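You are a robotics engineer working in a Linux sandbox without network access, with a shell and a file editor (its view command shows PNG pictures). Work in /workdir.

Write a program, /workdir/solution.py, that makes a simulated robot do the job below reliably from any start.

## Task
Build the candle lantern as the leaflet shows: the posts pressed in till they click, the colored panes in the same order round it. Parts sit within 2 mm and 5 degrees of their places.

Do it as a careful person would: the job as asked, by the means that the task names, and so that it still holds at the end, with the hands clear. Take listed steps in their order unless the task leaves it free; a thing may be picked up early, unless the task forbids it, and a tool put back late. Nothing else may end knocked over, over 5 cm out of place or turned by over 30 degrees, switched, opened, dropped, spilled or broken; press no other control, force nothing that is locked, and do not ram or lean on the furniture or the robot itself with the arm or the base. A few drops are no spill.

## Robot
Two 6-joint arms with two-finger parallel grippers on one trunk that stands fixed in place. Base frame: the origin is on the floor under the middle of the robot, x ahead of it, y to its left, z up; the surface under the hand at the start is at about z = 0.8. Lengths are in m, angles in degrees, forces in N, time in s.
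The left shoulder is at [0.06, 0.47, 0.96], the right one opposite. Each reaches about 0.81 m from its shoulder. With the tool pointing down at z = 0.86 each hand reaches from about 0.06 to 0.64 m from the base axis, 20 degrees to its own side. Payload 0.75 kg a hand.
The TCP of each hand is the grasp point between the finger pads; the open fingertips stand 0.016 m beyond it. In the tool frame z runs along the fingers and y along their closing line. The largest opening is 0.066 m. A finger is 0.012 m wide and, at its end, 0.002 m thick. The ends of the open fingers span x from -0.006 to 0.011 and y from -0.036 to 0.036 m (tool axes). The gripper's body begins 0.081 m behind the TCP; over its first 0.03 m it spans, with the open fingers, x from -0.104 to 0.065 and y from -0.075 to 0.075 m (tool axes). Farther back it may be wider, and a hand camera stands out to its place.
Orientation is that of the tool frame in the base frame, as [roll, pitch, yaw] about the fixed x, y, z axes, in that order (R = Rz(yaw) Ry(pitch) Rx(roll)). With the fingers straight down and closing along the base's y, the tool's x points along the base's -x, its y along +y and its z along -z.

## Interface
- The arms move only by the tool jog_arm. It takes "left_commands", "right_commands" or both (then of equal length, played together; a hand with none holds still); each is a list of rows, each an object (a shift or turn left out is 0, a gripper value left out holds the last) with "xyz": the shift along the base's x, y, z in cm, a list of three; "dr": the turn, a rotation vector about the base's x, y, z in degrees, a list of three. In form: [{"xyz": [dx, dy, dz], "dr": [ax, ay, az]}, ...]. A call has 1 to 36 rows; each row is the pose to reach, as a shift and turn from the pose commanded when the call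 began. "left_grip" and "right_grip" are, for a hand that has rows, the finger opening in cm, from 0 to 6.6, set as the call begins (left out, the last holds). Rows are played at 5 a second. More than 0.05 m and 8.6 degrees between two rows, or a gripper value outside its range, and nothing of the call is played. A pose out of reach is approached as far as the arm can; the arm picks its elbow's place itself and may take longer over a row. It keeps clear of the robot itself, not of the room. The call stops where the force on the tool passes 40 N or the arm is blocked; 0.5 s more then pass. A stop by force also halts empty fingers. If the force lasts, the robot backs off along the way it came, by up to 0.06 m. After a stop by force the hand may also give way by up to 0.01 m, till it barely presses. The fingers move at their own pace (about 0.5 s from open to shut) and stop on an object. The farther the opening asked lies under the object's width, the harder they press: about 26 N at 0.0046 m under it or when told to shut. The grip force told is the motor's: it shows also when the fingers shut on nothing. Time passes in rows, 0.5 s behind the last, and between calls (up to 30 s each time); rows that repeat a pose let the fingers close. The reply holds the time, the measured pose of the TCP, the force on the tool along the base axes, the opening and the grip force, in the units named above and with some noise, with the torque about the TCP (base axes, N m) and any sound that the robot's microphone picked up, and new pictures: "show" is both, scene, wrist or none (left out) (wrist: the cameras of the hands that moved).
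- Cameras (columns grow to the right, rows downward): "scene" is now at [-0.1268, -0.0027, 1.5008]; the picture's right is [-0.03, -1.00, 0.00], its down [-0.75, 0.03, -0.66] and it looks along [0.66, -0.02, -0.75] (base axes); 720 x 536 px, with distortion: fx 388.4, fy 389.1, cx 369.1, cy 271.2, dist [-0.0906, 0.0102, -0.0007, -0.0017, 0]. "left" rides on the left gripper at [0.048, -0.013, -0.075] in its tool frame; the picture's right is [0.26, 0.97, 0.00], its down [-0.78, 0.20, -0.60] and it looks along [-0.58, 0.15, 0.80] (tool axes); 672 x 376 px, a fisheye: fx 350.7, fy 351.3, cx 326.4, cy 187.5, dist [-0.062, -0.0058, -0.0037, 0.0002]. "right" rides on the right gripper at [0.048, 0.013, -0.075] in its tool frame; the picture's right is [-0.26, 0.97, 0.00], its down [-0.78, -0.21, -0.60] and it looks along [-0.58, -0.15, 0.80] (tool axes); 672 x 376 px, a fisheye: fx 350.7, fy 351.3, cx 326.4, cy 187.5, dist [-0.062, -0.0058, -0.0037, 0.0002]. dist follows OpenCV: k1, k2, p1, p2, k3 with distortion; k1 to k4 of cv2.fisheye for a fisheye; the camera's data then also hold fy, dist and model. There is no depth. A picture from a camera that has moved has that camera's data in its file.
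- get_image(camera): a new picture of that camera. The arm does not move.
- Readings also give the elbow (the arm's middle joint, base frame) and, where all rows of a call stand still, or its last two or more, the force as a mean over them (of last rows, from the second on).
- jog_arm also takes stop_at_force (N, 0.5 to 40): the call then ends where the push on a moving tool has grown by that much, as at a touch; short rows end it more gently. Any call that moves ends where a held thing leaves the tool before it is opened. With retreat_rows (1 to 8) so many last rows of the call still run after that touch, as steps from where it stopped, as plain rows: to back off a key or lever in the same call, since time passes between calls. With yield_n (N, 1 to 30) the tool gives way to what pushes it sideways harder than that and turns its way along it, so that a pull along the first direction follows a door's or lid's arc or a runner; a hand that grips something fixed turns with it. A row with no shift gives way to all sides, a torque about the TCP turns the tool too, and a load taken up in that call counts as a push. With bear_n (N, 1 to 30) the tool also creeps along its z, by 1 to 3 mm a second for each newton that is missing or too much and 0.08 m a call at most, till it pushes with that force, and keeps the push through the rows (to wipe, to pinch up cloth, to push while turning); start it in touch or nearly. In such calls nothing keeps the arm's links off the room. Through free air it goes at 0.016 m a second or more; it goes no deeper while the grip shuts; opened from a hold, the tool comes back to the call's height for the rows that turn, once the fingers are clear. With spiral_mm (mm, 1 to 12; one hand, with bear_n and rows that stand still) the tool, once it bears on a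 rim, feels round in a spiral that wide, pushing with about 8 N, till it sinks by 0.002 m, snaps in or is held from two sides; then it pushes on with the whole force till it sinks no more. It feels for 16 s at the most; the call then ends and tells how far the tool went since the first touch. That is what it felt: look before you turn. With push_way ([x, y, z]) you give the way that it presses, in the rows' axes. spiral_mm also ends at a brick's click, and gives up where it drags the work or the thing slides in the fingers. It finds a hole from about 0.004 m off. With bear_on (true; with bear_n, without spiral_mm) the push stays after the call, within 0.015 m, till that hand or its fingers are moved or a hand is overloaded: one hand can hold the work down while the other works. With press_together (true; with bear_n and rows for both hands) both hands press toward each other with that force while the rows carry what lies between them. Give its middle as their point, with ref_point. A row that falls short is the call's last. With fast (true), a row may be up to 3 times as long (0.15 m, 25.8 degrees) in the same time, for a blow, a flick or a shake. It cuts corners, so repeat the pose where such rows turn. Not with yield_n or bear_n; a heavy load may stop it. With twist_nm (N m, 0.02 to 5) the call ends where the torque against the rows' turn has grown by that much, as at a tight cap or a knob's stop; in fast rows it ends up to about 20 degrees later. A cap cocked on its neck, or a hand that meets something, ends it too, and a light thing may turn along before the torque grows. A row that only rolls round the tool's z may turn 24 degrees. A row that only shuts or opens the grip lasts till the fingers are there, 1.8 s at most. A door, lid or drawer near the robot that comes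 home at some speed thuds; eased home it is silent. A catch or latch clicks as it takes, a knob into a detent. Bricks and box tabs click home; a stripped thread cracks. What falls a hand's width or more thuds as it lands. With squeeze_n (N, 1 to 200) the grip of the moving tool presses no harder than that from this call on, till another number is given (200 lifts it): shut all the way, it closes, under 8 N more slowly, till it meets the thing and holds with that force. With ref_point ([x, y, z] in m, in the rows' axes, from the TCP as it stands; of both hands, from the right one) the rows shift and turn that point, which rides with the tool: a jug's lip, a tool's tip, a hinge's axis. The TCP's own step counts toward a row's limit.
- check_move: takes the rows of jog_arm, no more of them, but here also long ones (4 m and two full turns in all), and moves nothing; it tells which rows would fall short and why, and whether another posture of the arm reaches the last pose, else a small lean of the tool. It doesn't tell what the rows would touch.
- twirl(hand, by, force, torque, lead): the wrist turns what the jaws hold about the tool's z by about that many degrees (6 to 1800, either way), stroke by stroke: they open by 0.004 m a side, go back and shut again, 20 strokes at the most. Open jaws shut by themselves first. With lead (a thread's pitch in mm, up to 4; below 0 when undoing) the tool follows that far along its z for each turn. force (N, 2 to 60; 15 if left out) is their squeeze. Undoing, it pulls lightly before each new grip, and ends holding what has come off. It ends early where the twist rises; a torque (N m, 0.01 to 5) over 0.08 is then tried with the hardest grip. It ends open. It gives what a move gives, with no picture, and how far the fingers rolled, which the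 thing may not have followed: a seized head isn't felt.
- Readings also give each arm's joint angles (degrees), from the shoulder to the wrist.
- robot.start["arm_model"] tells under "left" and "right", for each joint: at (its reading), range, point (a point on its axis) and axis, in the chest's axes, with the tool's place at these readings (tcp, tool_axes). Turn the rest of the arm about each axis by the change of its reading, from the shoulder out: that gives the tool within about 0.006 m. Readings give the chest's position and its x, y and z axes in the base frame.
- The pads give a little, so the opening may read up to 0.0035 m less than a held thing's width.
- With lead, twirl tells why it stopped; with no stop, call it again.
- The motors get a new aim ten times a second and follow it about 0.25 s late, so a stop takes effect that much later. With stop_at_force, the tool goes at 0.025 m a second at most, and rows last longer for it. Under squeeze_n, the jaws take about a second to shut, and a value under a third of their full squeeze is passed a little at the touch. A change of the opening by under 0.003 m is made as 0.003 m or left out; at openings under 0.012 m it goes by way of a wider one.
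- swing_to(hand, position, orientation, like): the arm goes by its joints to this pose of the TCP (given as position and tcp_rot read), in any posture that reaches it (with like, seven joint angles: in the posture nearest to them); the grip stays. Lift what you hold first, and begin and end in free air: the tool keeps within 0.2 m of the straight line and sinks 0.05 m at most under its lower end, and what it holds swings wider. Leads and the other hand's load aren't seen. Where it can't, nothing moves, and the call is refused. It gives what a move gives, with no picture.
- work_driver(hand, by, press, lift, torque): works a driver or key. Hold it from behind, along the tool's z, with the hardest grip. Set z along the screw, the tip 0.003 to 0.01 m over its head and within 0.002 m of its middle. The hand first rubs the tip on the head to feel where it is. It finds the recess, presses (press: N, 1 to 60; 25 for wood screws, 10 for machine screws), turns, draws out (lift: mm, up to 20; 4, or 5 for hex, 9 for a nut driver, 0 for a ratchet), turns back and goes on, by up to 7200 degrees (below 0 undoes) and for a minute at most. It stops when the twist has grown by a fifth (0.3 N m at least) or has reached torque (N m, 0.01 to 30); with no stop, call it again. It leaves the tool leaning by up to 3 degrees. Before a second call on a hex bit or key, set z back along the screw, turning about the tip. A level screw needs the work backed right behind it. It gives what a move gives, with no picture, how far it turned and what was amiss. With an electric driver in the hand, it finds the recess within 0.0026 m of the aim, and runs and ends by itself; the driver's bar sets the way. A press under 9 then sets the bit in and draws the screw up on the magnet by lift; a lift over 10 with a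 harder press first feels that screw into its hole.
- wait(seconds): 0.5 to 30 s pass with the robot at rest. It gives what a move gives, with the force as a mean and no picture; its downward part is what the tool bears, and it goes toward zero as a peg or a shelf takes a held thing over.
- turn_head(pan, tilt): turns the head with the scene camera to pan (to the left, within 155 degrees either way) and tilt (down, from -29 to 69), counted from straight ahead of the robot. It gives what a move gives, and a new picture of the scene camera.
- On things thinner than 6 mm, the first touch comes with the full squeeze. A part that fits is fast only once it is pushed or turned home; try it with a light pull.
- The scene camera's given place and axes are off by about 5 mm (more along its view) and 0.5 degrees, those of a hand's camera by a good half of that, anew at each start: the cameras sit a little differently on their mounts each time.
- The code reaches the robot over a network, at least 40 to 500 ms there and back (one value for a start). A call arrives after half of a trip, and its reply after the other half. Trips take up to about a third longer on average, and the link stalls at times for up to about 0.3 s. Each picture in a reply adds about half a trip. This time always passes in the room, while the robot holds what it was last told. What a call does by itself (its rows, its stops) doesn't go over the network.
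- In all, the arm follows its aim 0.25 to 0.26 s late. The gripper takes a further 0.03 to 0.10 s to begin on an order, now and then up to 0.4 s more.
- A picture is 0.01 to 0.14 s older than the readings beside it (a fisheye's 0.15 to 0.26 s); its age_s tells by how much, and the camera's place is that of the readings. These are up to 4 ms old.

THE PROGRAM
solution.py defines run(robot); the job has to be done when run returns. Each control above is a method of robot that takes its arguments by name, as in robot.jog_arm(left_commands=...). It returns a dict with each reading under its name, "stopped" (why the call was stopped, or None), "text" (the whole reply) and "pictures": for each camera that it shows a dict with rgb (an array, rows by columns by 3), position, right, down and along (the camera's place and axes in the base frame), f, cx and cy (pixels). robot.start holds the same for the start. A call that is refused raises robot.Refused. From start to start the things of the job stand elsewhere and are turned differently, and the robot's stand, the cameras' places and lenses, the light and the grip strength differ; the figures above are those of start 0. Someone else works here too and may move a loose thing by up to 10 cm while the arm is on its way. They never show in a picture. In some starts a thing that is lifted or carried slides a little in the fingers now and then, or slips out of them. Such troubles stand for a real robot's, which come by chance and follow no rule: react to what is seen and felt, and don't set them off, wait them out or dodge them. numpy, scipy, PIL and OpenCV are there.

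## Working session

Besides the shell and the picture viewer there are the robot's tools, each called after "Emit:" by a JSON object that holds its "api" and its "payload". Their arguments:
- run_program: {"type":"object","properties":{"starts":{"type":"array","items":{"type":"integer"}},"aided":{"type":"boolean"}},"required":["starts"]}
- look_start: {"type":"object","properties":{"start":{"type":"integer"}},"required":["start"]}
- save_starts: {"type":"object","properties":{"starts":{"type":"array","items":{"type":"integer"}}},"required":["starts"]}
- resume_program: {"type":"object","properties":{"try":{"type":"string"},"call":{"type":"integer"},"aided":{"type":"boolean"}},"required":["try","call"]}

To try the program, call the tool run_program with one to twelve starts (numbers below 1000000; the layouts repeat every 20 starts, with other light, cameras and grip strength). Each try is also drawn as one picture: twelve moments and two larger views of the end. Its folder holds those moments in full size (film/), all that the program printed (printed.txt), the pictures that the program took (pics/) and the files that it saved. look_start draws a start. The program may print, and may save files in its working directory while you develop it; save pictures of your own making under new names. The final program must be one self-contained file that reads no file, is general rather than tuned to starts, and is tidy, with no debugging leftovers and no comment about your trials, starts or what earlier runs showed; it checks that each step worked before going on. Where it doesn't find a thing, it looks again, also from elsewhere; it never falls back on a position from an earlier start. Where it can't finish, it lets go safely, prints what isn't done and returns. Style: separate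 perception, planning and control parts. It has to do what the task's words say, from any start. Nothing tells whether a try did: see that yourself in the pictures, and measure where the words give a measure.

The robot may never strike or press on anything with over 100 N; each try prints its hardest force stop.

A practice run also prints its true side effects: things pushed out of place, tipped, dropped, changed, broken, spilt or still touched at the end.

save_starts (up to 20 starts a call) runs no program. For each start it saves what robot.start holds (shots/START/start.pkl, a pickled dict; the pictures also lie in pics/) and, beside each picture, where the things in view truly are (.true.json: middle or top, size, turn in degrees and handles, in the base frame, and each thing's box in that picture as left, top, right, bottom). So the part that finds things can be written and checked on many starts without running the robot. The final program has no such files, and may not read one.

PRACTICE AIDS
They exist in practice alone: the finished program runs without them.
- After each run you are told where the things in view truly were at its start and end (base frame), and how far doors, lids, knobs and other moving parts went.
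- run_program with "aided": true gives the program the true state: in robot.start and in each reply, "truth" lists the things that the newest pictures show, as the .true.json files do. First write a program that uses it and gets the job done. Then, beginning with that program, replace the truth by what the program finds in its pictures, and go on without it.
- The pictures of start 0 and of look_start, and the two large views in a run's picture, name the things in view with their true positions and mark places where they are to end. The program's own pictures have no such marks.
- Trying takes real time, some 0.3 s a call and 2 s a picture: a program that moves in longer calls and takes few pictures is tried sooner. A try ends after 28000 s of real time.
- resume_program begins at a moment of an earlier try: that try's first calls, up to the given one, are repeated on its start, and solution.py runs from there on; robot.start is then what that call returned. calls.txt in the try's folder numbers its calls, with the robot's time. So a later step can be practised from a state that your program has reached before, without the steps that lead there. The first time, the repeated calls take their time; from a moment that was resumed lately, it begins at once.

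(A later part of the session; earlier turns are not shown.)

Emit:
{"api": "run_program", "payload": {"starts": [148,149,150,151,152,153,154,155,156,157,158,159]}}

```text
start 148: the program ran to its end; ended at 1099 s after 513 calls; force stops 0; side effects: none; picture: runs/054_start148/film.png
truly, at the start (base frame, m): lantern plinth middle [0.382, 0.095, 0.809], turned 109.0 degrees; votive candle middle [0.313, 0.435, 0.832], turned -24.0 degrees; blue pane middle [0.338, -0.247, 0.857], turned -92.0 degrees; pink pane middle [0.438, -0.25, 0.857], turned -92.0 degrees; yellow pane middle [0.288, -0.245, 0.857], turned -92.0 degrees; green pane middle [0.388, -0.248, 0.857], turned -92.0 degrees; lantern top middle [0.369, -0.101, 0.836], turned -92.0 degrees; grooved post middle [0.431, 0.534, 0.87], turned -93.0 degrees; grooved post middle [0.428, 0.464, 0.87], turned -93.0 degrees; grooved post middle [0.425, 0.394, 0.87], turned -93.0 degrees; grooved post middle [0.421, 0.324, 0.87], turned -93.0 degrees; pane board middle [0.366, -0.183, 0.81], turned -92.0 degrees; self-inking stamp middle [0.55, 0.27, 0.835], turned -90.0 degrees; post board middle [0.371, 0.432, 0.81], turned -93.0 degrees; rubber stamp middle [0.55, 0.35, 0.834], turned -90.0 degrees; open ink pad middle [0.555, 0.16, 0.807], turned -90.0 degrees
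truly, at the end (base frame, m): lantern plinth middle [0.326, 0.053, 0.809], turned 173.0 degrees; blue pane middle [0.32, 0.005, 0.867], turned -7.0 degrees; pink pane middle [0.374, 0.047, 0.867], turned -97.0 degrees; yellow pane middle [0.278, 0.058, 0.867], turned 83.0 degrees; green pane middle [0.332, 0.1, 0.867], turned -7.0 degrees; lantern top middle [0.326, 0.052, 0.947], turned 173.0 degrees; grooved post middle [0.368, -0.001, 0.869], turned -6.0 degrees; grooved post middle [0.273, 0.011, 0.869], turned -6.0 degrees; grooved post middle [0.38, 0.095, 0.869], turned 174.0 degrees; grooved post middle [0.284, 0.106, 0.869], turned -7.0 degrees; post board middle [0.37, 0.432, 0.81], turned -93.0 degrees; gift tag middle [0.57, 0.585, 0.8], turned -95.0 degrees; paper creaser middle [0.574, 0.515, 0.803], turned -86.0 degrees; rubber stamp middle [0.55, 0.43, 0.834], turned -90.0 degrees; gift tag middle [0.58, 0.665, 0.8], turned -84.0 degrees; card blank middle [0.57, 0.805, 0.8], turned -94.0 degrees
The lantern is built.

start 149: the program ran to its end; ended at 1328 s after 612 calls; force stops 0; side effects: none; picture: runs/054_start149/film.png
truly, at the start (base frame, m): lantern plinth middle [0.412, -0.011, 0.809], turned 107.0 degrees; votive candle middle [0.448, 0.425, 0.829], turned 81.0 degrees; blue pane middle [0.389, -0.425, 0.857], turned -90.0 degrees; pink pane middle [0.489, -0.425, 0.857], turned -90.0 degrees; yellow pane middle [0.339, -0.425, 0.857], turned -90.0 degrees; green pane middle [0.439, -0.425, 0.857], turned -90.0 degrees; lantern top middle [0.443, -0.221, 0.836], turned 166.0 degrees; grooved post middle [0.469, 0.356, 0.87], turned -88.0 degrees; grooved post middle [0.472, 0.286, 0.87], turned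 -88.0 degrees; grooved post middle [0.474, 0.216, 0.87], turned -88.0 degrees; grooved post middle [0.477, 0.146, 0.87], turned -88.0 degrees; post board middle [0.418, 0.249, 0.81], turned -88.0 degrees; pane board middle [0.414, -0.36, 0.81], turned -90.0 degrees; self-inking stamp middle [0.6, 0.12, 0.835], turned -90.0 degrees; rubber stamp middle [0.6, 0.2, 0.834], turned -90.0 degrees; open ink pad middle [0.605, 0.01, 0.807], turned -90.0 degrees
truly, at the end (base frame, m): lantern plinth middle [0.373, -0.074, 0.809], turned 94.0 degrees; blue pane middle [0.42, -0.071, 0.867], turned -86.0 degrees; pink pane middle [0.37, -0.026, 0.867], turned -177.0 degrees; yellow pane middle [0.376, -0.122, 0.867], turned -177.0 degrees; green pane middle [0.325, -0.077, 0.867], turned -86.0 degrees; lantern top middle [0.372, -0.075, 0.947], turned -86.0 degrees; grooved post middle [0.424, -0.119, 0.869], turned -176.0 degrees; grooved post middle [0.328, -0.125, 0.869], turned -86.0 degrees; grooved post middle [0.418, -0.023, 0.869], turned 4.0 degrees; grooved post middle [0.322, -0.03, 0.869], turned 93.0 degrees; pane board middle [0.414, -0.36, 0.81], turned -90.0 degrees; card blank middle [0.62, 0.655, 0.8], turned -94.0 degrees; gift tag middle [0.63, 0.515, 0.8], turned -84.0 degrees
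truly, parts that move: calculator equals key slides from 0 (shut) to 2 (open) mm: -0 at the start, -0 to -0 on the way, -0 at the end; calculator plus key slides from 0 (shut) to 2 (open) mm: -0 at the start, -0 to -0 on the way, -0 at the end; calculator times key slides from 0 (shut) to 2 (open) mm: -0 at the start, -0 to -0 on the way, -0 at the end; calculator zero key slides from 0 (shut) to 2 (open) mm: -0 at the start, -0 to -0 on the way, -0 at the end
The lantern is built.

start 150: the program ran to its end; ended at 1073 s after 530 calls; force stops 0; side effects: none; picture: runs/054_start150/film.png
truly, at the start (base frame, m): lantern plinth middle [0.491, 0.028, 0.809], turned 167.0 degrees; votive candle middle [0.645, 0.41, 0.831], turned -149.0 degrees; blue pane middle [0.506, -0.367, 0.857], turned -92.0 degrees; pink pane middle [0.606, -0.371, 0.857], turned -92.0 degrees; yellow pane middle [0.456, -0.365, 0.857], turned -92.0 degrees; green pane middle [0.556, -0.369, 0.857], turned -92.0 degrees; lantern top middle [0.526, -0.169, 0.836], turned -104.0 degrees; grooved post middle [0.585, 0.415, 0.87], turned -90.0 degrees; grooved post middle [0.585, 0.345, 0.87], turned -90.0 degrees; grooved post middle [0.585, 0.275, 0.87], turned -90.0 degrees; grooved post middle [0.585, 0.205, 0.87], turned -90.0 degrees; card blank middle [0.72, 0.705, 0.8], turned -94.0 degrees
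truly, at the end (base frame, m): lantern plinth middle [0.494, -0.028, 0.809], turned 86.0 degrees; blue pane middle [0.541, -0.031, 0.867], turned -94.0 degrees; pink pane middle [0.497, 0.02, 0.867], turned -4.0 degrees; yellow pane middle [0.491, -0.076, 0.867], turned 176.0 degrees; green pane middle [0.446, -0.024, 0.867], turned -94.0 degrees; lantern top middle [0.494, -0.029, 0.947], turned -93.0 degrees; grooved post middle [0.442, -0.073, 0.869], turned 176.0 degrees; grooved post middle [0.449, 0.023, 0.869], turned -3.0 degrees; grooved post middle [0.538, -0.079, 0.869], turned 175.0 degrees; grooved post middle [0.545, 0.016, 0.869], turned -95.0 degrees
truly, parts that move: calculator equals key slides from 0 (shut) to 2 (open) mm: -0 at the start, -0 to -0 on the way, -0 at the end; calculator plus key slides from 0 (shut) to 2 (open) mm: -0 at the start, -0 to -0 on the way, -0 at the end
The lantern is built.

start 151: the program ran to its end; ended at 1465 s after 646 calls; force stops 0; side effects: none; picture: runs/054_start151/film.png
truly, at the start (base frame, m): lantern plinth middle [0.355, -0.042, 0.809], turned -101.0 degrees; votive candle middle [0.314, 0.208, 0.832], turned 125.0 degrees; blue pane middle [0.353, -0.391, 0.857], turned -93.0 degrees; pink pane middle [0.452, -0.397, 0.857], turned -93.0 degrees; yellow pane middle [0.303, -0.388, 0.857], turned -93.0 degrees; green pane middle [0.403, -0.394, 0.857], turned -93.0 degrees; lantern top middle [0.306, -0.25, 0.836], turned 93.0 degrees; grooved post middle [0.435, 0.326, 0.87], turned -90.0 degrees; grooved post middle [0.435, 0.256, 0.87], turned -90.0 degrees; grooved post middle [0.435, 0.186, 0.87], turned -90.0 degrees; grooved post middle [0.434, 0.116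, 0.87], turned -90.0 degrees; self-inking stamp middle [0.55, 0.12, 0.835], turned -90.0 degrees; open ink pad middle [0.555, 0.01, 0.807], turned -90.0 degrees; post board middle [0.38, 0.222, 0.81], turned -90.0 degrees; pane board middle [0.381, -0.328, 0.81], turned -93.0 degrees; rubber stamp middle [0.55, 0.2, 0.834], turned -90.0 degrees
truly, at the end (base frame, m): lantern plinth middle [0.337, -0.072, 0.809], turned -93.0 degrees; blue pane middle [0.34, -0.024, 0.867], turned -4.0 degrees; pink pane middle [0.289, -0.068, 0.867], turned -93.0 degrees; yellow pane middle [0.385, -0.074, 0.867], turned 86.0 degrees; green pane middle [0.334, -0.12, 0.867], turned 176.0 degrees; lantern top middle [0.337, -0.072, 0.947], turned -4.0 degrees; grooved post middle [0.292, -0.021, 0.869], turned 177.0 degrees; grooved post middle [0.388, -0.027, 0.869], turned 176.0 degrees; grooved post middle [0.286, -0.117, 0.869], turned 87.0 degrees; grooved post middle [0.382, -0.123, 0.869], turned 86.0 degrees; card blank middle [0.57, 0.655, 0.8], turned -94.0 degrees; pane board middle [0.377, -0.328, 0.81], turned -94.0 degrees; gift tag middle [0.58, 0.515, 0.8], turned -84.0 degrees; gift tag middle [0.57, 0.435, 0.8], turned -95.0 degrees; paper creaser middle [0.574, 0.365, 0.803], turned -86.0 degrees
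truly, parts that move: calculator equals key slides from 0 (shut) to 2 (open) mm: -0 at the start, -0 to -0 on the way, -0 at the end; calculator plus key slides from 0 (shut) to 2 (open) mm: -0 at the start, -0 to -0 on the way, -0 at the end
While fitting the first post: the first post sticks on its way down.
The lantern is built.

start 152: the program ran to its end; ended at 985 s after 488 calls; force stops 0; side effects: none; picture: runs/054_start152/film.png
truly, at the start (base frame, m): lantern plinth middle [0.346, 0.075, 0.809], turned -56.0 degrees; votive candle middle [0.523, 0.437, 0.819], turned 98.0 degrees; blue pane middle [0.352, -0.278, 0.857], turned -93.0 degrees; pink pane middle [0.451, -0.283, 0.857], turned -93.0 degrees; yellow pane middle [0.302, -0.275, 0.857], turned -93.0 degrees; green pane middle [0.402, -0.28, 0.857], turned -93.0 degrees; lantern top middle [0.306, -0.144, 0.836], turned 79.0 degrees; grooved post middle [0.435, 0.464, 0.87], turned -91.0 degrees; grooved post middle [0.434, 0.394, 0.87], turned -91.0 degrees; grooved post middle [0.433, 0.324, 0.87], turned -91.0 degrees; grooved post middle [0.432, 0.254, 0.87], turned -91.0 degrees; pane board middle [0.38, -0.214, 0.81], turned -93.0 degrees; leaflet middle [0.608, -0.19, 0.933], turned -90.0 degrees; self-inking stamp middle [0.55, 0.22, 0.835], turned -90.0 degrees; open ink pad middle [0.555, 0.11, 0.807], turned -90.0 degrees; post board middle [0.379, 0.36, 0.81], turned -91.0 degrees
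truly, at the end (base frame, m): lantern plinth middle [0.345, 0.036, 0.809], turned -78.0 degrees; blue pane middle [0.335, 0.083, 0.867], turned 12.0 degrees; pink pane middle [0.299, 0.026, 0.867], turned -78.0 degrees; yellow pane middle [0.393, 0.046, 0.867], turned 102.0 degrees; green pane middle [0.356, -0.011, 0.867], turned -168.0 degrees; lantern top middle [0.345, 0.037, 0.947], turned 12.0 degrees; grooved post middle [0.309, -0.021, 0.869], turned -77.0 degrees; grooved post middle [0.288, 0.073, 0.869], turned -77.0 degrees; grooved post middle [0.402, -0.001, 0.869], turned -78.0 degrees; grooved post middle [0.382, 0.093, 0.869], turned -77.0 degrees; post board middle [0.377, 0.36, 0.81], turned -91.0 degrees; gift tag middle [0.57, 0.535, 0.8], turned -95.0 degrees; gift tag middle [0.58, 0.615, 0.8], turned -84.0 degrees; paper creaser middle [0.575, 0.468, 0.803], turned -90.0 degrees; card blank middle [0.57, 0.755, 0.8], turned -94.0 degrees; rubber stamp middle [0.55, 0.38, 0.834], turned -90.0 degrees
The lantern is built.

start 153: the program ran to its end; ended at 1089 s after 468 calls; force stops 0; side effects: none; picture: runs/054_start153/film.png
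truly, at the start (base frame, m): lantern plinth middle [0.435, -0.005, 0.809], turned -20.0 degrees; votive candle middle [0.481, 0.228, 0.832], turned 147.0 degrees; blue pane middle [0.451, -0.341, 0.857], turned -87.0 degrees; pink pane middle [0.551, -0.336, 0.857], turned -87.0 degrees; yellow pane middle [0.401, -0.344, 0.857], turned -87.0 degrees; green pane middle [0.501, -0.339, 0.857], turned -87.0 degrees; lantern top middle [0.504, -0.197, 0.836], turned 15.0 degrees; grooved post middle [0.516, 0.431, 0.87], turned -86.0 degrees; grooved post middle [0.521, 0.361, 0.87], turned -86.0 degrees; grooved post middle [0.526, 0.292, 0.87], turned -86.0 degrees; grooved post middle [0.531, 0.222, 0.87], turned -86.0 degrees; pane board middle [0.472, -0.275, 0.81], turned -87.0 degrees; leaflet middle [0.708, -0.24, 0.933], turned -90.0 degrees; card blank middle [0.67, 0.705, 0.8], turned -94.0 degrees; gift tag middle [0.68, 0.565, 0.8], turned -84.0 degrees; open ink pad middle [0.655, 0.06, 0.807], turned -90.0 degrees
truly, at the end (base frame, m): lantern plinth middle [0.43, -0.039, 0.809], turned 3.0 degrees; blue pane middle [0.478, -0.037, 0.867], turned -87.0 degrees; pink pane middle [0.428, 0.009, 0.867], turned -177.0 degrees; yellow pane middle [0.434, -0.086, 0.867], turned -177.0 degrees; green pane middle [0.383, -0.041, 0.867], turned -87.0 degrees; lantern top middle [0.43, -0.04, 0.947], turned -86.0 degrees; grooved post middle [0.481, -0.084, 0.869], turned -177.0 degrees; grooved post middle [0.385, -0.09, 0.869], turned 93.0 degrees; grooved post middle [0.476, 0.012, 0.869], turned 3.0 degrees; grooved post middle [0.38, 0.006, 0.869], turned 3.0 degrees; post board middle [0.467, 0.323, 0.81], turned -86.0 degrees
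truly, parts that move: calculator three key slides from 0 (shut) to 2 (open) mm: -0 at the start, -0 to -0 on the way, -0 at the end; calculator six key slides from 0 (shut) to 2 (open) mm: -0 at the start, -0 to -0 on the way, -0 at the end; calculator two key slides from 0 (shut) to 2 (open) mm: -0 at the start, -0 to -0 on the way, -0 at the end; calculator equals key slides from 0 (shut) to 2 (open) mm: -0 at the start, -0 to -0 on the way, -0 at the end; calculator zero key slides from 0 (shut) to 2 (open) mm: -0 at the start, -0 to -0 on the way, -0 at the end
The lantern is built.

start 154: the program ran to its end; ended at 1197 s after 497 calls; force stops 0; side effects: none; picture: runs/054_start154/film.png
truly, at the start (base frame, m): lantern plinth middle [0.443, -0.063, 0.809], turned 122.0 degrees; votive candle middle [0.469, 0.328, 0.832], turned -109.0 degrees; blue pane middle [0.455, -0.435, 0.857], turned -90.0 degrees; pink pane middle [0.555, -0.435, 0.857], turned -90.0 degrees; yellow pane middle [0.405, -0.435, 0.857], turned -90.0 degrees; green pane middle [0.505, -0.435, 0.857], turned -90.0 degrees; lantern top middle [0.4, -0.237, 0.836], turned 5.0 degrees; grooved post middle [0.536, 0.312, 0.87], turned -90.0 degrees; grooved post middle [0.536, 0.242, 0.87], turned -90.0 degrees; grooved post middle [0.536, 0.172, 0.87], turned -90.0 degrees; grooved post middle [0.536, 0.102, 0.87], turned -90.0 degrees; card blank middle [0.67, 0.605, 0.8], turned -94.0 degrees; booklet middle [0.69, 0.765, 0.801], turned -87.0 degrees; gift tag middle [0.68, 0.465, 0.8], turned -84.0 degrees; pane board middle [0.48, -0.37, 0.81], turned -90.0 degrees; gift tag middle [0.67, 0.385, 0.8], turned -95.0 degrees
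truly, at the end (base frame, m): lantern plinth middle [0.44, -0.099, 0.809], turned -88.0 degrees; blue pane middle [0.442, -0.147, 0.867], turned -178.0 degrees; pink pane middle [0.488, -0.097, 0.867], turned 92.0 degrees; yellow pane middle [0.392, -0.101, 0.867], turned 92.0 degrees; green pane middle [0.439, -0.051, 0.867], turned -178.0 degrees; lantern top middle [0.44, -0.1, 0.947], turned 2.0 degrees; grooved post middle [0.39, -0.053, 0.869], turned -178.0 degrees; grooved post middle [0.486, -0.05, 0.869], turned 91.0 degrees; grooved post middle [0.394, -0.149, 0.869], turned 92.0 degrees; grooved post middle [0.489, -0.146, 0.869], turned 2.0 degrees; pane board middle [0.476, -0.37, 0.81], turned -91.0 degrees
While fitting the yellow pane: the yellow pane is not where it was.
The lantern is built.

start 155: the program ran to its end; ended at 1056 s after 488 calls; force stops 0; side effects: none; picture: runs/054_start155/film.png
truly, at the start (base frame, m): lantern plinth middle [0.424, 0.091, 0.809], turned -33.0 degrees; votive candle middle [0.379, 0.397, 0.832], turned -40.0 degrees; blue pane middle [0.389, -0.29, 0.857], turned -93.0 degrees; pink pane middle [0.489, -0.295, 0.857], turned -93.0 degrees; yellow pane middle [0.339, -0.287, 0.857], turned -93.0 degrees; green pane middle [0.439, -0.292, 0.857], turned -93.0 degrees; lantern top middle [0.459, -0.097, 0.836], turned -107.0 degrees; grooved post middle [0.454, 0.484, 0.87], turned -90.0 degrees; grooved post middle [0.454, 0.414, 0.87], turned -90.0 degrees; grooved post middle [0.455, 0.344, 0.87], turned -90.0 degrees; grooved post middle [0.455, 0.274, 0.87], turned -90.0 degrees; pane board middle [0.417, -0.226, 0.81], turned -93.0 degrees; post board middle [0.399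, 0.379, 0.81], turned -90.0 degrees; self-inking stamp middle [0.6, 0.22, 0.835], turned -90.0 degrees; rubber stamp middle [0.6, 0.3, 0.834], turned -90.0 degrees; leaflet middle [0.658, -0.19, 0.933], turned -90.0 degrees
truly, at the end (base frame, m): lantern plinth middle [0.379, 0.049, 0.809], turned 11.0 degrees; blue pane middle [0.426, 0.058, 0.867], turned -79.0 degrees; pink pane middle [0.369, 0.096, 0.867], turned -169.0 degrees; yellow pane middle [0.389, 0.002, 0.867], turned 11.0 degrees; green pane middle [0.331, 0.04, 0.867], turned -79.0 degrees; lantern top middle [0.378, 0.049, 0.947], turned -79.0 degrees; grooved post middle [0.435, 0.011, 0.869], turned -79.0 degrees; grooved post middle [0.341, -0.007, 0.869], turned 11.0 degrees; grooved post middle [0.417, 0.105, 0.869], turned 11.0 degrees; grooved post middle [0.322, 0.087, 0.869], turned 12.0 degrees; post board middle [0.399, 0.379, 0.81], turned -90.0 degrees; gift tag middle [0.62, 0.535, 0.8], turned -95.0 degrees; gift tag middle [0.63, 0.615, 0.8], turned -84.0 degrees; paper creaser middle [0.624, 0.465, 0.803], turned -86.0 degrees
truly, parts that move: calculator two key slides from 0 (shut) to 2 (open) mm: -0 at the start, -0 to -0 on the way, -0 at the end
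The lantern is built.

start 156: the program ran to its end; ended at 1028 s after 466 calls; force stops 0; side effects: none; picture: runs/054_start156/film.png
truly, at the start (base frame, m): lantern plinth middle [0.419, 0.062, 0.809], turned -102.0 degrees; votive candle middle [0.41, 0.299, 0.832], turned 20.0 degrees; blue pane middle [0.407, -0.301, 0.857], turned -90.0 degrees; pink pane middle [0.507, -0.301, 0.857], turned -90.0 degrees; yellow pane middle [0.357, -0.301, 0.857], turned -90.0 degrees; green pane middle [0.457, -0.301, 0.857], turned -90.0 degrees; lantern top middle [0.357, -0.169, 0.836], turned 97.0 degrees; grooved post middle [0.456, 0.455, 0.87], turned -88.0 degrees; grooved post middle [0.458, 0.385, 0.87], turned -88.0 degrees; grooved post middle [0.46, 0.315, 0.87], turned -88.0 degrees; grooved post middle [0.462, 0.245, 0.87], turned -88.0 degrees; post board middle [0.404, 0.349, 0.81], turned -88.0 degrees; self-inking stamp middle [0.6, 0.22, 0.835], turned -90.0 degrees; pane board middle [0.432, -0.236, 0.81], turned -90.0 degrees; open ink pad middle [0.605, 0.11, 0.807], turned -90.0 degrees; rubber stamp middle [0.6, 0.3, 0.834], turned -90.0 degrees
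truly, at the end (base frame, m): lantern plinth middle [0.377, 0.005, 0.809], turned -87.0 degrees; blue pane middle [0.375, 0.053, 0.867], turned -177.0 degrees; pink pane middle [0.329, 0.002, 0.867], turned -87.0 degrees; yellow pane middle [0.425, 0.007, 0.867], turned 93.0 degrees; green pane middle [0.381, -0.043, 0.867], turned -176.0 degrees; lantern top middle [0.378, 0.005, 0.947], turned 3.0 degrees; grooved post middle [0.428, -0.04, 0.869], turned -87.0 degrees; grooved post middle [0.332, -0.046, 0.869], turned 4.0 degrees; grooved post middle [0.422, 0.056, 0.869], turned -177.0 degrees; grooved post middle [0.327, 0.05, 0.869], turned 4.0 degrees; post board middle [0.404, 0.349, 0.81], turned -88.0 degrees; gift tag middle [0.62, 0.535, 0.8], turned -95.0 degrees; gift tag middle [0.63, 0.615, 0.8], turned -84.0 degrees; paper creaser middle [0.624, 0.465, 0.803], turned -86.0 degrees
truly, parts that move: calculator equals key slides from 0 (shut) to 2 (open) mm: -0 at the start, -0 to -0 on the way, -0 at the end; calculator plus key slides from 0 (shut) to 2 (open) mm: -0 at the start, -0 to -0 on the way, -0 at the end
The lantern is built.

start 157: the program ran to its end; ended at 1209 s after 502 calls; force stops 0; side effects: none; picture: runs/054_start157/film.png
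truly, at the start (base frame, m): lantern plinth middle [0.498, 0.087, 0.809], turned -24.0 degrees; votive candle middle [0.364, 0.262, 0.829], turned -156.0 degrees; blue pane middle [0.459, -0.26, 0.857], turned -89.0 degrees; pink pane middle [0.559, -0.258, 0.857], turned -89.0 degrees; yellow pane middle [0.409, -0.261, 0.857], turned -89.0 degrees; green pane middle [0.509, -0.259, 0.857], turned -89.0 degrees; lantern top middle [0.434, -0.117, 0.836], turned 39.0 degrees; grooved post middle [0.535, 0.465, 0.87], turned -90.0 degrees; grooved post middle [0.535, 0.395, 0.87], turned -90.0 degrees; grooved post middle [0.535, 0.325, 0.87], turned -90.0 degrees; grooved post middle [0.535, 0.255, 0.87], turned -90.0 degrees; post board middle [0.48, 0.36, 0.81], turned -90.0 degrees; self-inking stamp middle [0.65, 0.22, 0.835], turned -90.0 degrees; pane board middle [0.483, -0.194, 0.81], turned -89.0 degrees; rubber stamp middle [0.65, 0.3, 0.834], turned -90.0 degrees; open ink pad middle [0.655, 0.11, 0.807], turned -90.0 degrees
truly, at the end (base frame, m): lantern plinth middle [0.442, 0.04, 0.809], turned 177.0 degrees; blue pane middle [0.491, 0.037, 0.867], turned 86.0 degrees; pink pane middle [0.445, 0.088, 0.867], turned -4.0 degrees; yellow pane middle [0.44, -0.008, 0.867], turned 177.0 degrees; green pane middle [0.395, 0.043, 0.867], turned -93.0 degrees; lantern top middle [0.443, 0.039, 0.947], turned 87.0 degrees; grooved post middle [0.397, 0.09, 0.869], turned 86.0 degrees; grooved post middle [0.493, 0.085, 0.869], turned 177.0 degrees; grooved post middle [0.392, -0.005, 0.869], turned -3.0 degrees; grooved post middle [0.488, -0.011, 0.869], turned 177.0 degrees; post board middle [0.479, 0.36, 0.81], turned -90.0 degrees
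truly, parts that move: calculator two key slides from 0 (shut) to 2 (open) mm: -0 at the start, -0 to -0 on the way, -0 at the end; calculator zero key slides from 0 (shut) to 2 (open) mm: -0 at the start, -0 to -0 on the way, -0 at the end; calculator equals key slides from 0 (shut) to 2 (open) mm: -0 at the start, -0 to -0 on the way, -0 at the end
The lantern is built.

start 158: the program ran to its end; ended at 1027 s after 502 calls; force stops 0; side effects: none; picture: runs/054_start158/film.png
truly, at the start (base frame, m): lantern plinth middle [0.352, 0.118, 0.809], turned -155.0 degrees; votive candle middle [0.281, 0.25, 0.832], turned 76.0 degrees; blue pane middle [0.338, -0.25, 0.857], turned -88.0 degrees; pink pane middle [0.438, -0.247, 0.857], turned -88.0 degrees; yellow pane middle [0.288, -0.251, 0.857], turned -88.0 degrees; green pane middle [0.388, -0.248, 0.857], turned -88.0 degrees; lantern top middle [0.396, -0.111, 0.836], turned -107.0 degrees; grooved post middle [0.431, 0.487, 0.87], turned -89.0 degrees; grooved post middle [0.432, 0.418, 0.87], turned -89.0 degrees; grooved post middle [0.433, 0.348, 0.87], turned -89.0 degrees; grooved post middle [0.434, 0.278, 0.87], turned -89.0 degrees; pane board middle [0.361, -0.184, 0.81], turned -88.0 degrees; leaflet middle [0.608, -0.14, 0.933], turned -90.0 degrees; post board middle [0.378, 0.382, 0.81], turned -89.0 degrees; self-inking stamp middle [0.55, 0.27, 0.835], turned -90.0 degrees; open ink pad middle [0.555, 0.16, 0.807], turned -90.0 degrees
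truly, at the end (base frame, m): lantern plinth middle [0.337, 0.057, 0.809], turned -169.0 degrees; blue pane middle [0.384, 0.066, 0.867], turned 101.0 degrees; pink pane middle [0.328, 0.104, 0.867], turned -169.0 degrees; yellow pane middle [0.346, 0.01, 0.867], turned 11.0 degrees; green pane middle [0.289, 0.048, 0.867], turned -79.0 degrees; lantern top middle [0.337, 0.057, 0.947], turned -79.0 degrees; grooved post middle [0.299, 0.001, 0.869], turned -79.0 degrees; grooved post middle [0.28, 0.095, 0.869], turned -78.0 degrees; grooved post middle [0.393, 0.019, 0.869], turned -80.0 degrees; grooved post middle [0.375, 0.113, 0.869], turned -79.0 degrees; post board middle [0.377, 0.382, 0.81], turned -89.0 degrees; gift tag middle [0.57, 0.585, 0.8], turned -95.0 degrees; paper creaser middle [0.574, 0.515, 0.803], turned -86.0 degrees; gift tag middle [0.58, 0.665, 0.8], turned -84.0 degrees; rubber stamp middle [0.55, 0.43, 0.834], turned -90.0 degrees; card blank middle [0.57, 0.805, 0.8], turned -94.0 degrees
The lantern is built.

start 159: the program ran to its end; ended at 1048 s after 500 calls; force stops 0; side effects: none; picture: runs/054_start159/film.png
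truly, at the start (base frame, m): lantern plinth middle [0.527, 0.084, 0.809], turned -27.0 degrees; votive candle middle [0.453, 0.225, 0.832], turned -140.0 degrees; blue pane middle [0.503, -0.279, 0.857], turned -88.0 degrees; pink pane middle [0.603, -0.275, 0.857], turned -88.0 degrees; yellow pane middle [0.453, -0.281, 0.857], turned -88.0 degrees; green pane middle [0.553, -0.277, 0.857], turned -88.0 degrees; lantern top middle [0.543, -0.09, 0.836], turned -6.0 degrees; grooved post middle [0.576, 0.475, 0.87], turned -90.0 degrees; grooved post middle [0.575, 0.405, 0.87], turned -90.0 degrees; grooved post middle [0.575, 0.335, 0.87], turned -90.0 degrees; grooved post middle [0.574, 0.265, 0.87], turned -90.0 degrees
truly, at the end (base frame, m): lantern plinth middle [0.485, 0.052, 0.809], turned -176.0 degrees; blue pane middle [0.533, 0.056, 0.867], turned 94.0 degrees; pink pane middle [0.482, 0.101, 0.867], turned 4.0 degrees; yellow pane middle [0.488, 0.004, 0.867], turned -176.0 degrees; green pane middle [0.437, 0.049, 0.867], turned -86.0 degrees; lantern top middle [0.484, 0.052, 0.947], turned -86.0 degrees; grooved post middle [0.433, 0.097, 0.869], turned 5.0 degrees; grooved post middle [0.529, 0.104, 0.869], turned -176.0 degrees; grooved post middle [0.44, 0.001, 0.869], turned -176.0 degrees; grooved post middle [0.536, 0.008, 0.869], turned -176.0 degrees; post board middle [0.52, 0.371, 0.81], turned -90.0 degrees
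truly, parts that move: calculator two key slides from 0 (shut) to 2 (open) mm: -0 at the start, -0 to -0 on the way, -0 at the end; calculator zero key slides from 0 (shut) to 2 (open) mm: -0 at the start, -0 to -0 on the way, -0 at the end; calculator equals key slides from 0 (shut) to 2 (open) mm: -0 at the start, -0 to -0 on the way, -0 at the end; calculator plus key slides from 0 (shut) to 2 (open) mm: -0 at the start, -0 to -0 on the way, -0 at the end
The lantern is built.
```

```bash
cd /workdir; cmp solution.py final_v054.py && echo same; cat dev/ends.py dev/mid.py; export OMP_NUM_THREADS=1; python3 dev/ends.py 054; python3 dev/mid.py 054 0.25; ls -la tmp/*.png | tail -n 5
```

```text
same
import sys,glob,cv2,numpy as np
tiles=[]
for r in sorted(glob.glob(f'runs/{sys.argv[1]}_*')):
    ps=sorted(glob.glob(r+'/pics/*_left.png')+glob.glob(r+'/pics/*_right.png'), key=lambda p:int(p.split('/')[-1].split('_')[0]))
    im=cv2.imread(ps[-1])[::-1,::-1]
    im=cv2.resize(np.ascontiguousarray(im[:,136:536]),(320,300),interpolation=cv2.INTER_AREA)
    cv2.putText(im,r.split('start')[-1],(4,18),0,.6,(0,255,255),2); tiles.append(im)
while len(tiles)%4: tiles.append(0*tiles[0])
cv2.imwrite('tmp/ends.png',np.vstack([np.hstack(tiles[i:i+4]) for i in range(0,len(tiles),4)]))
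import sys,glob,cv2,numpy as np
tiles=[]
for r in sorted(glob.glob(f'runs/{sys.argv[1]}_*')):
    ps=sorted(glob.glob(r+'/pics/*_right.png'), key=lambda p:int(p.split('/')[-1].split('_')[0]))
    im=cv2.imread(ps[int(len(ps)*float(sys.argv[2]))])[::-1,::-1]
    im=cv2.resize(np.ascontiguousarray(im[:,136:536]),(320,300),interpolation=cv2.INTER_AREA)
    cv2.putText(im,r.split('start')[-1],(4,18),0,.6,(0,255,255),2); tiles.append(im)
while len(tiles)%4: tiles.append(0*tiles[0])
cv2.imwrite('tmp/ends.png',np.vstack([np.hstack(tiles[i:i+4]) for i in range(0,len(tiles),4)]))
-rw-r--r-- 1 agent agent 1876230 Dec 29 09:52 tmp/v146.png
-rw-r--r-- 1 agent agent 1696835 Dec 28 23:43 tmp/v2.png
-rw-r--r-- 1 agent agent   57143 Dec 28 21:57 tmp/w_028_start80.png
-rw-r--r-- 1 agent agent   46793 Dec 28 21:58 tmp/w_028_start81.png
-rw-r--r-- 1 agent agent   53024 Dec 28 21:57 tmp/w_028_start93.png
```

View /workdir/tmp/ends.png

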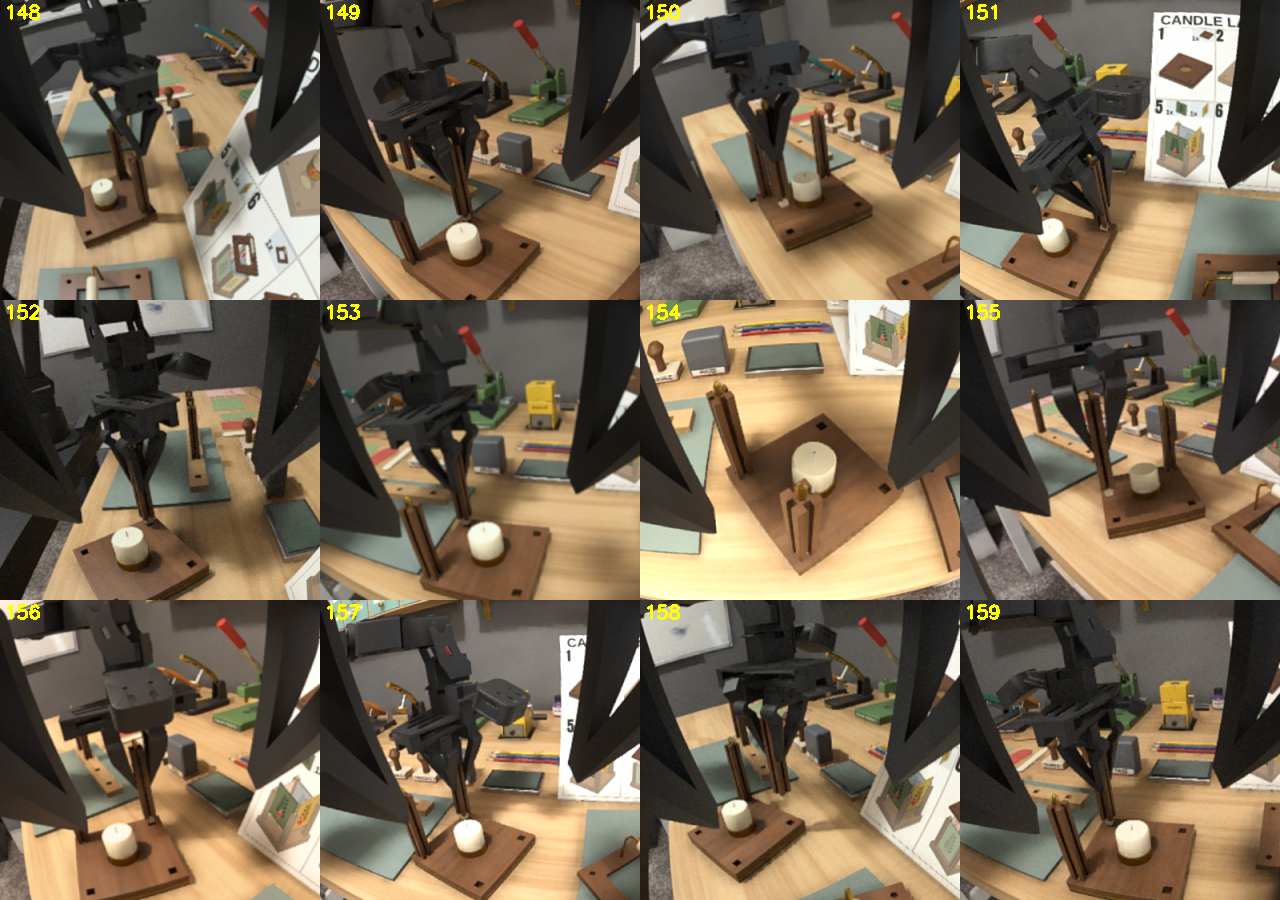

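```bash
cd /workdir && cmp solution.py final_v054.py && echo same && wc solution.py && export OMP_NUM_THREADS=1 && python3 dev/ends.py 054 && ls -la tmp/ends.png && ls
```

```text
same
  2325  13622 116939 solution.py
-rw-r--r-- 1 agent agent 1969860 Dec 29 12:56 tmp/ends.png
__pycache__
dev
final_v029.py
final_v045.py
final_v047.py
final_v054.py
pics
runs
shots
solution.py
src
src_v021
src_v022
src_v025
src_v027
src_v028
src_v029
src_v031
src_v032
src_v033
src_v034
src_v041
src_v042
src_v044
src_v047
start0
tmp
```

View /workdir/tmp/ends.png

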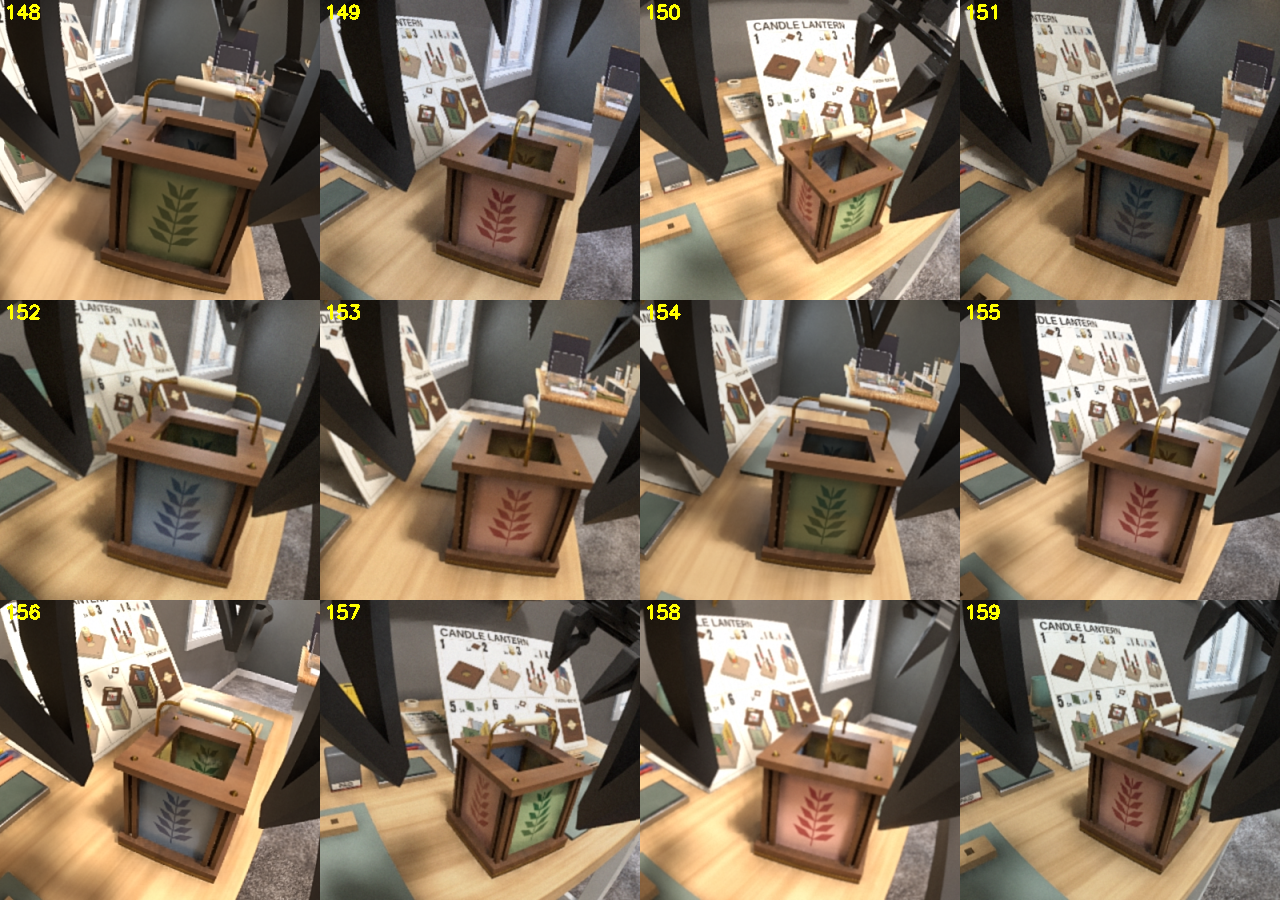

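```bash
cd /workdir; ls runs | tail -15
```

```text
053_start3004
053_start3007
053_start71
054_start148
054_start149
054_start150
054_start151
054_start152
054_start153
054_start154
054_start155
054_start156
054_start157
054_start158
054_start159
```

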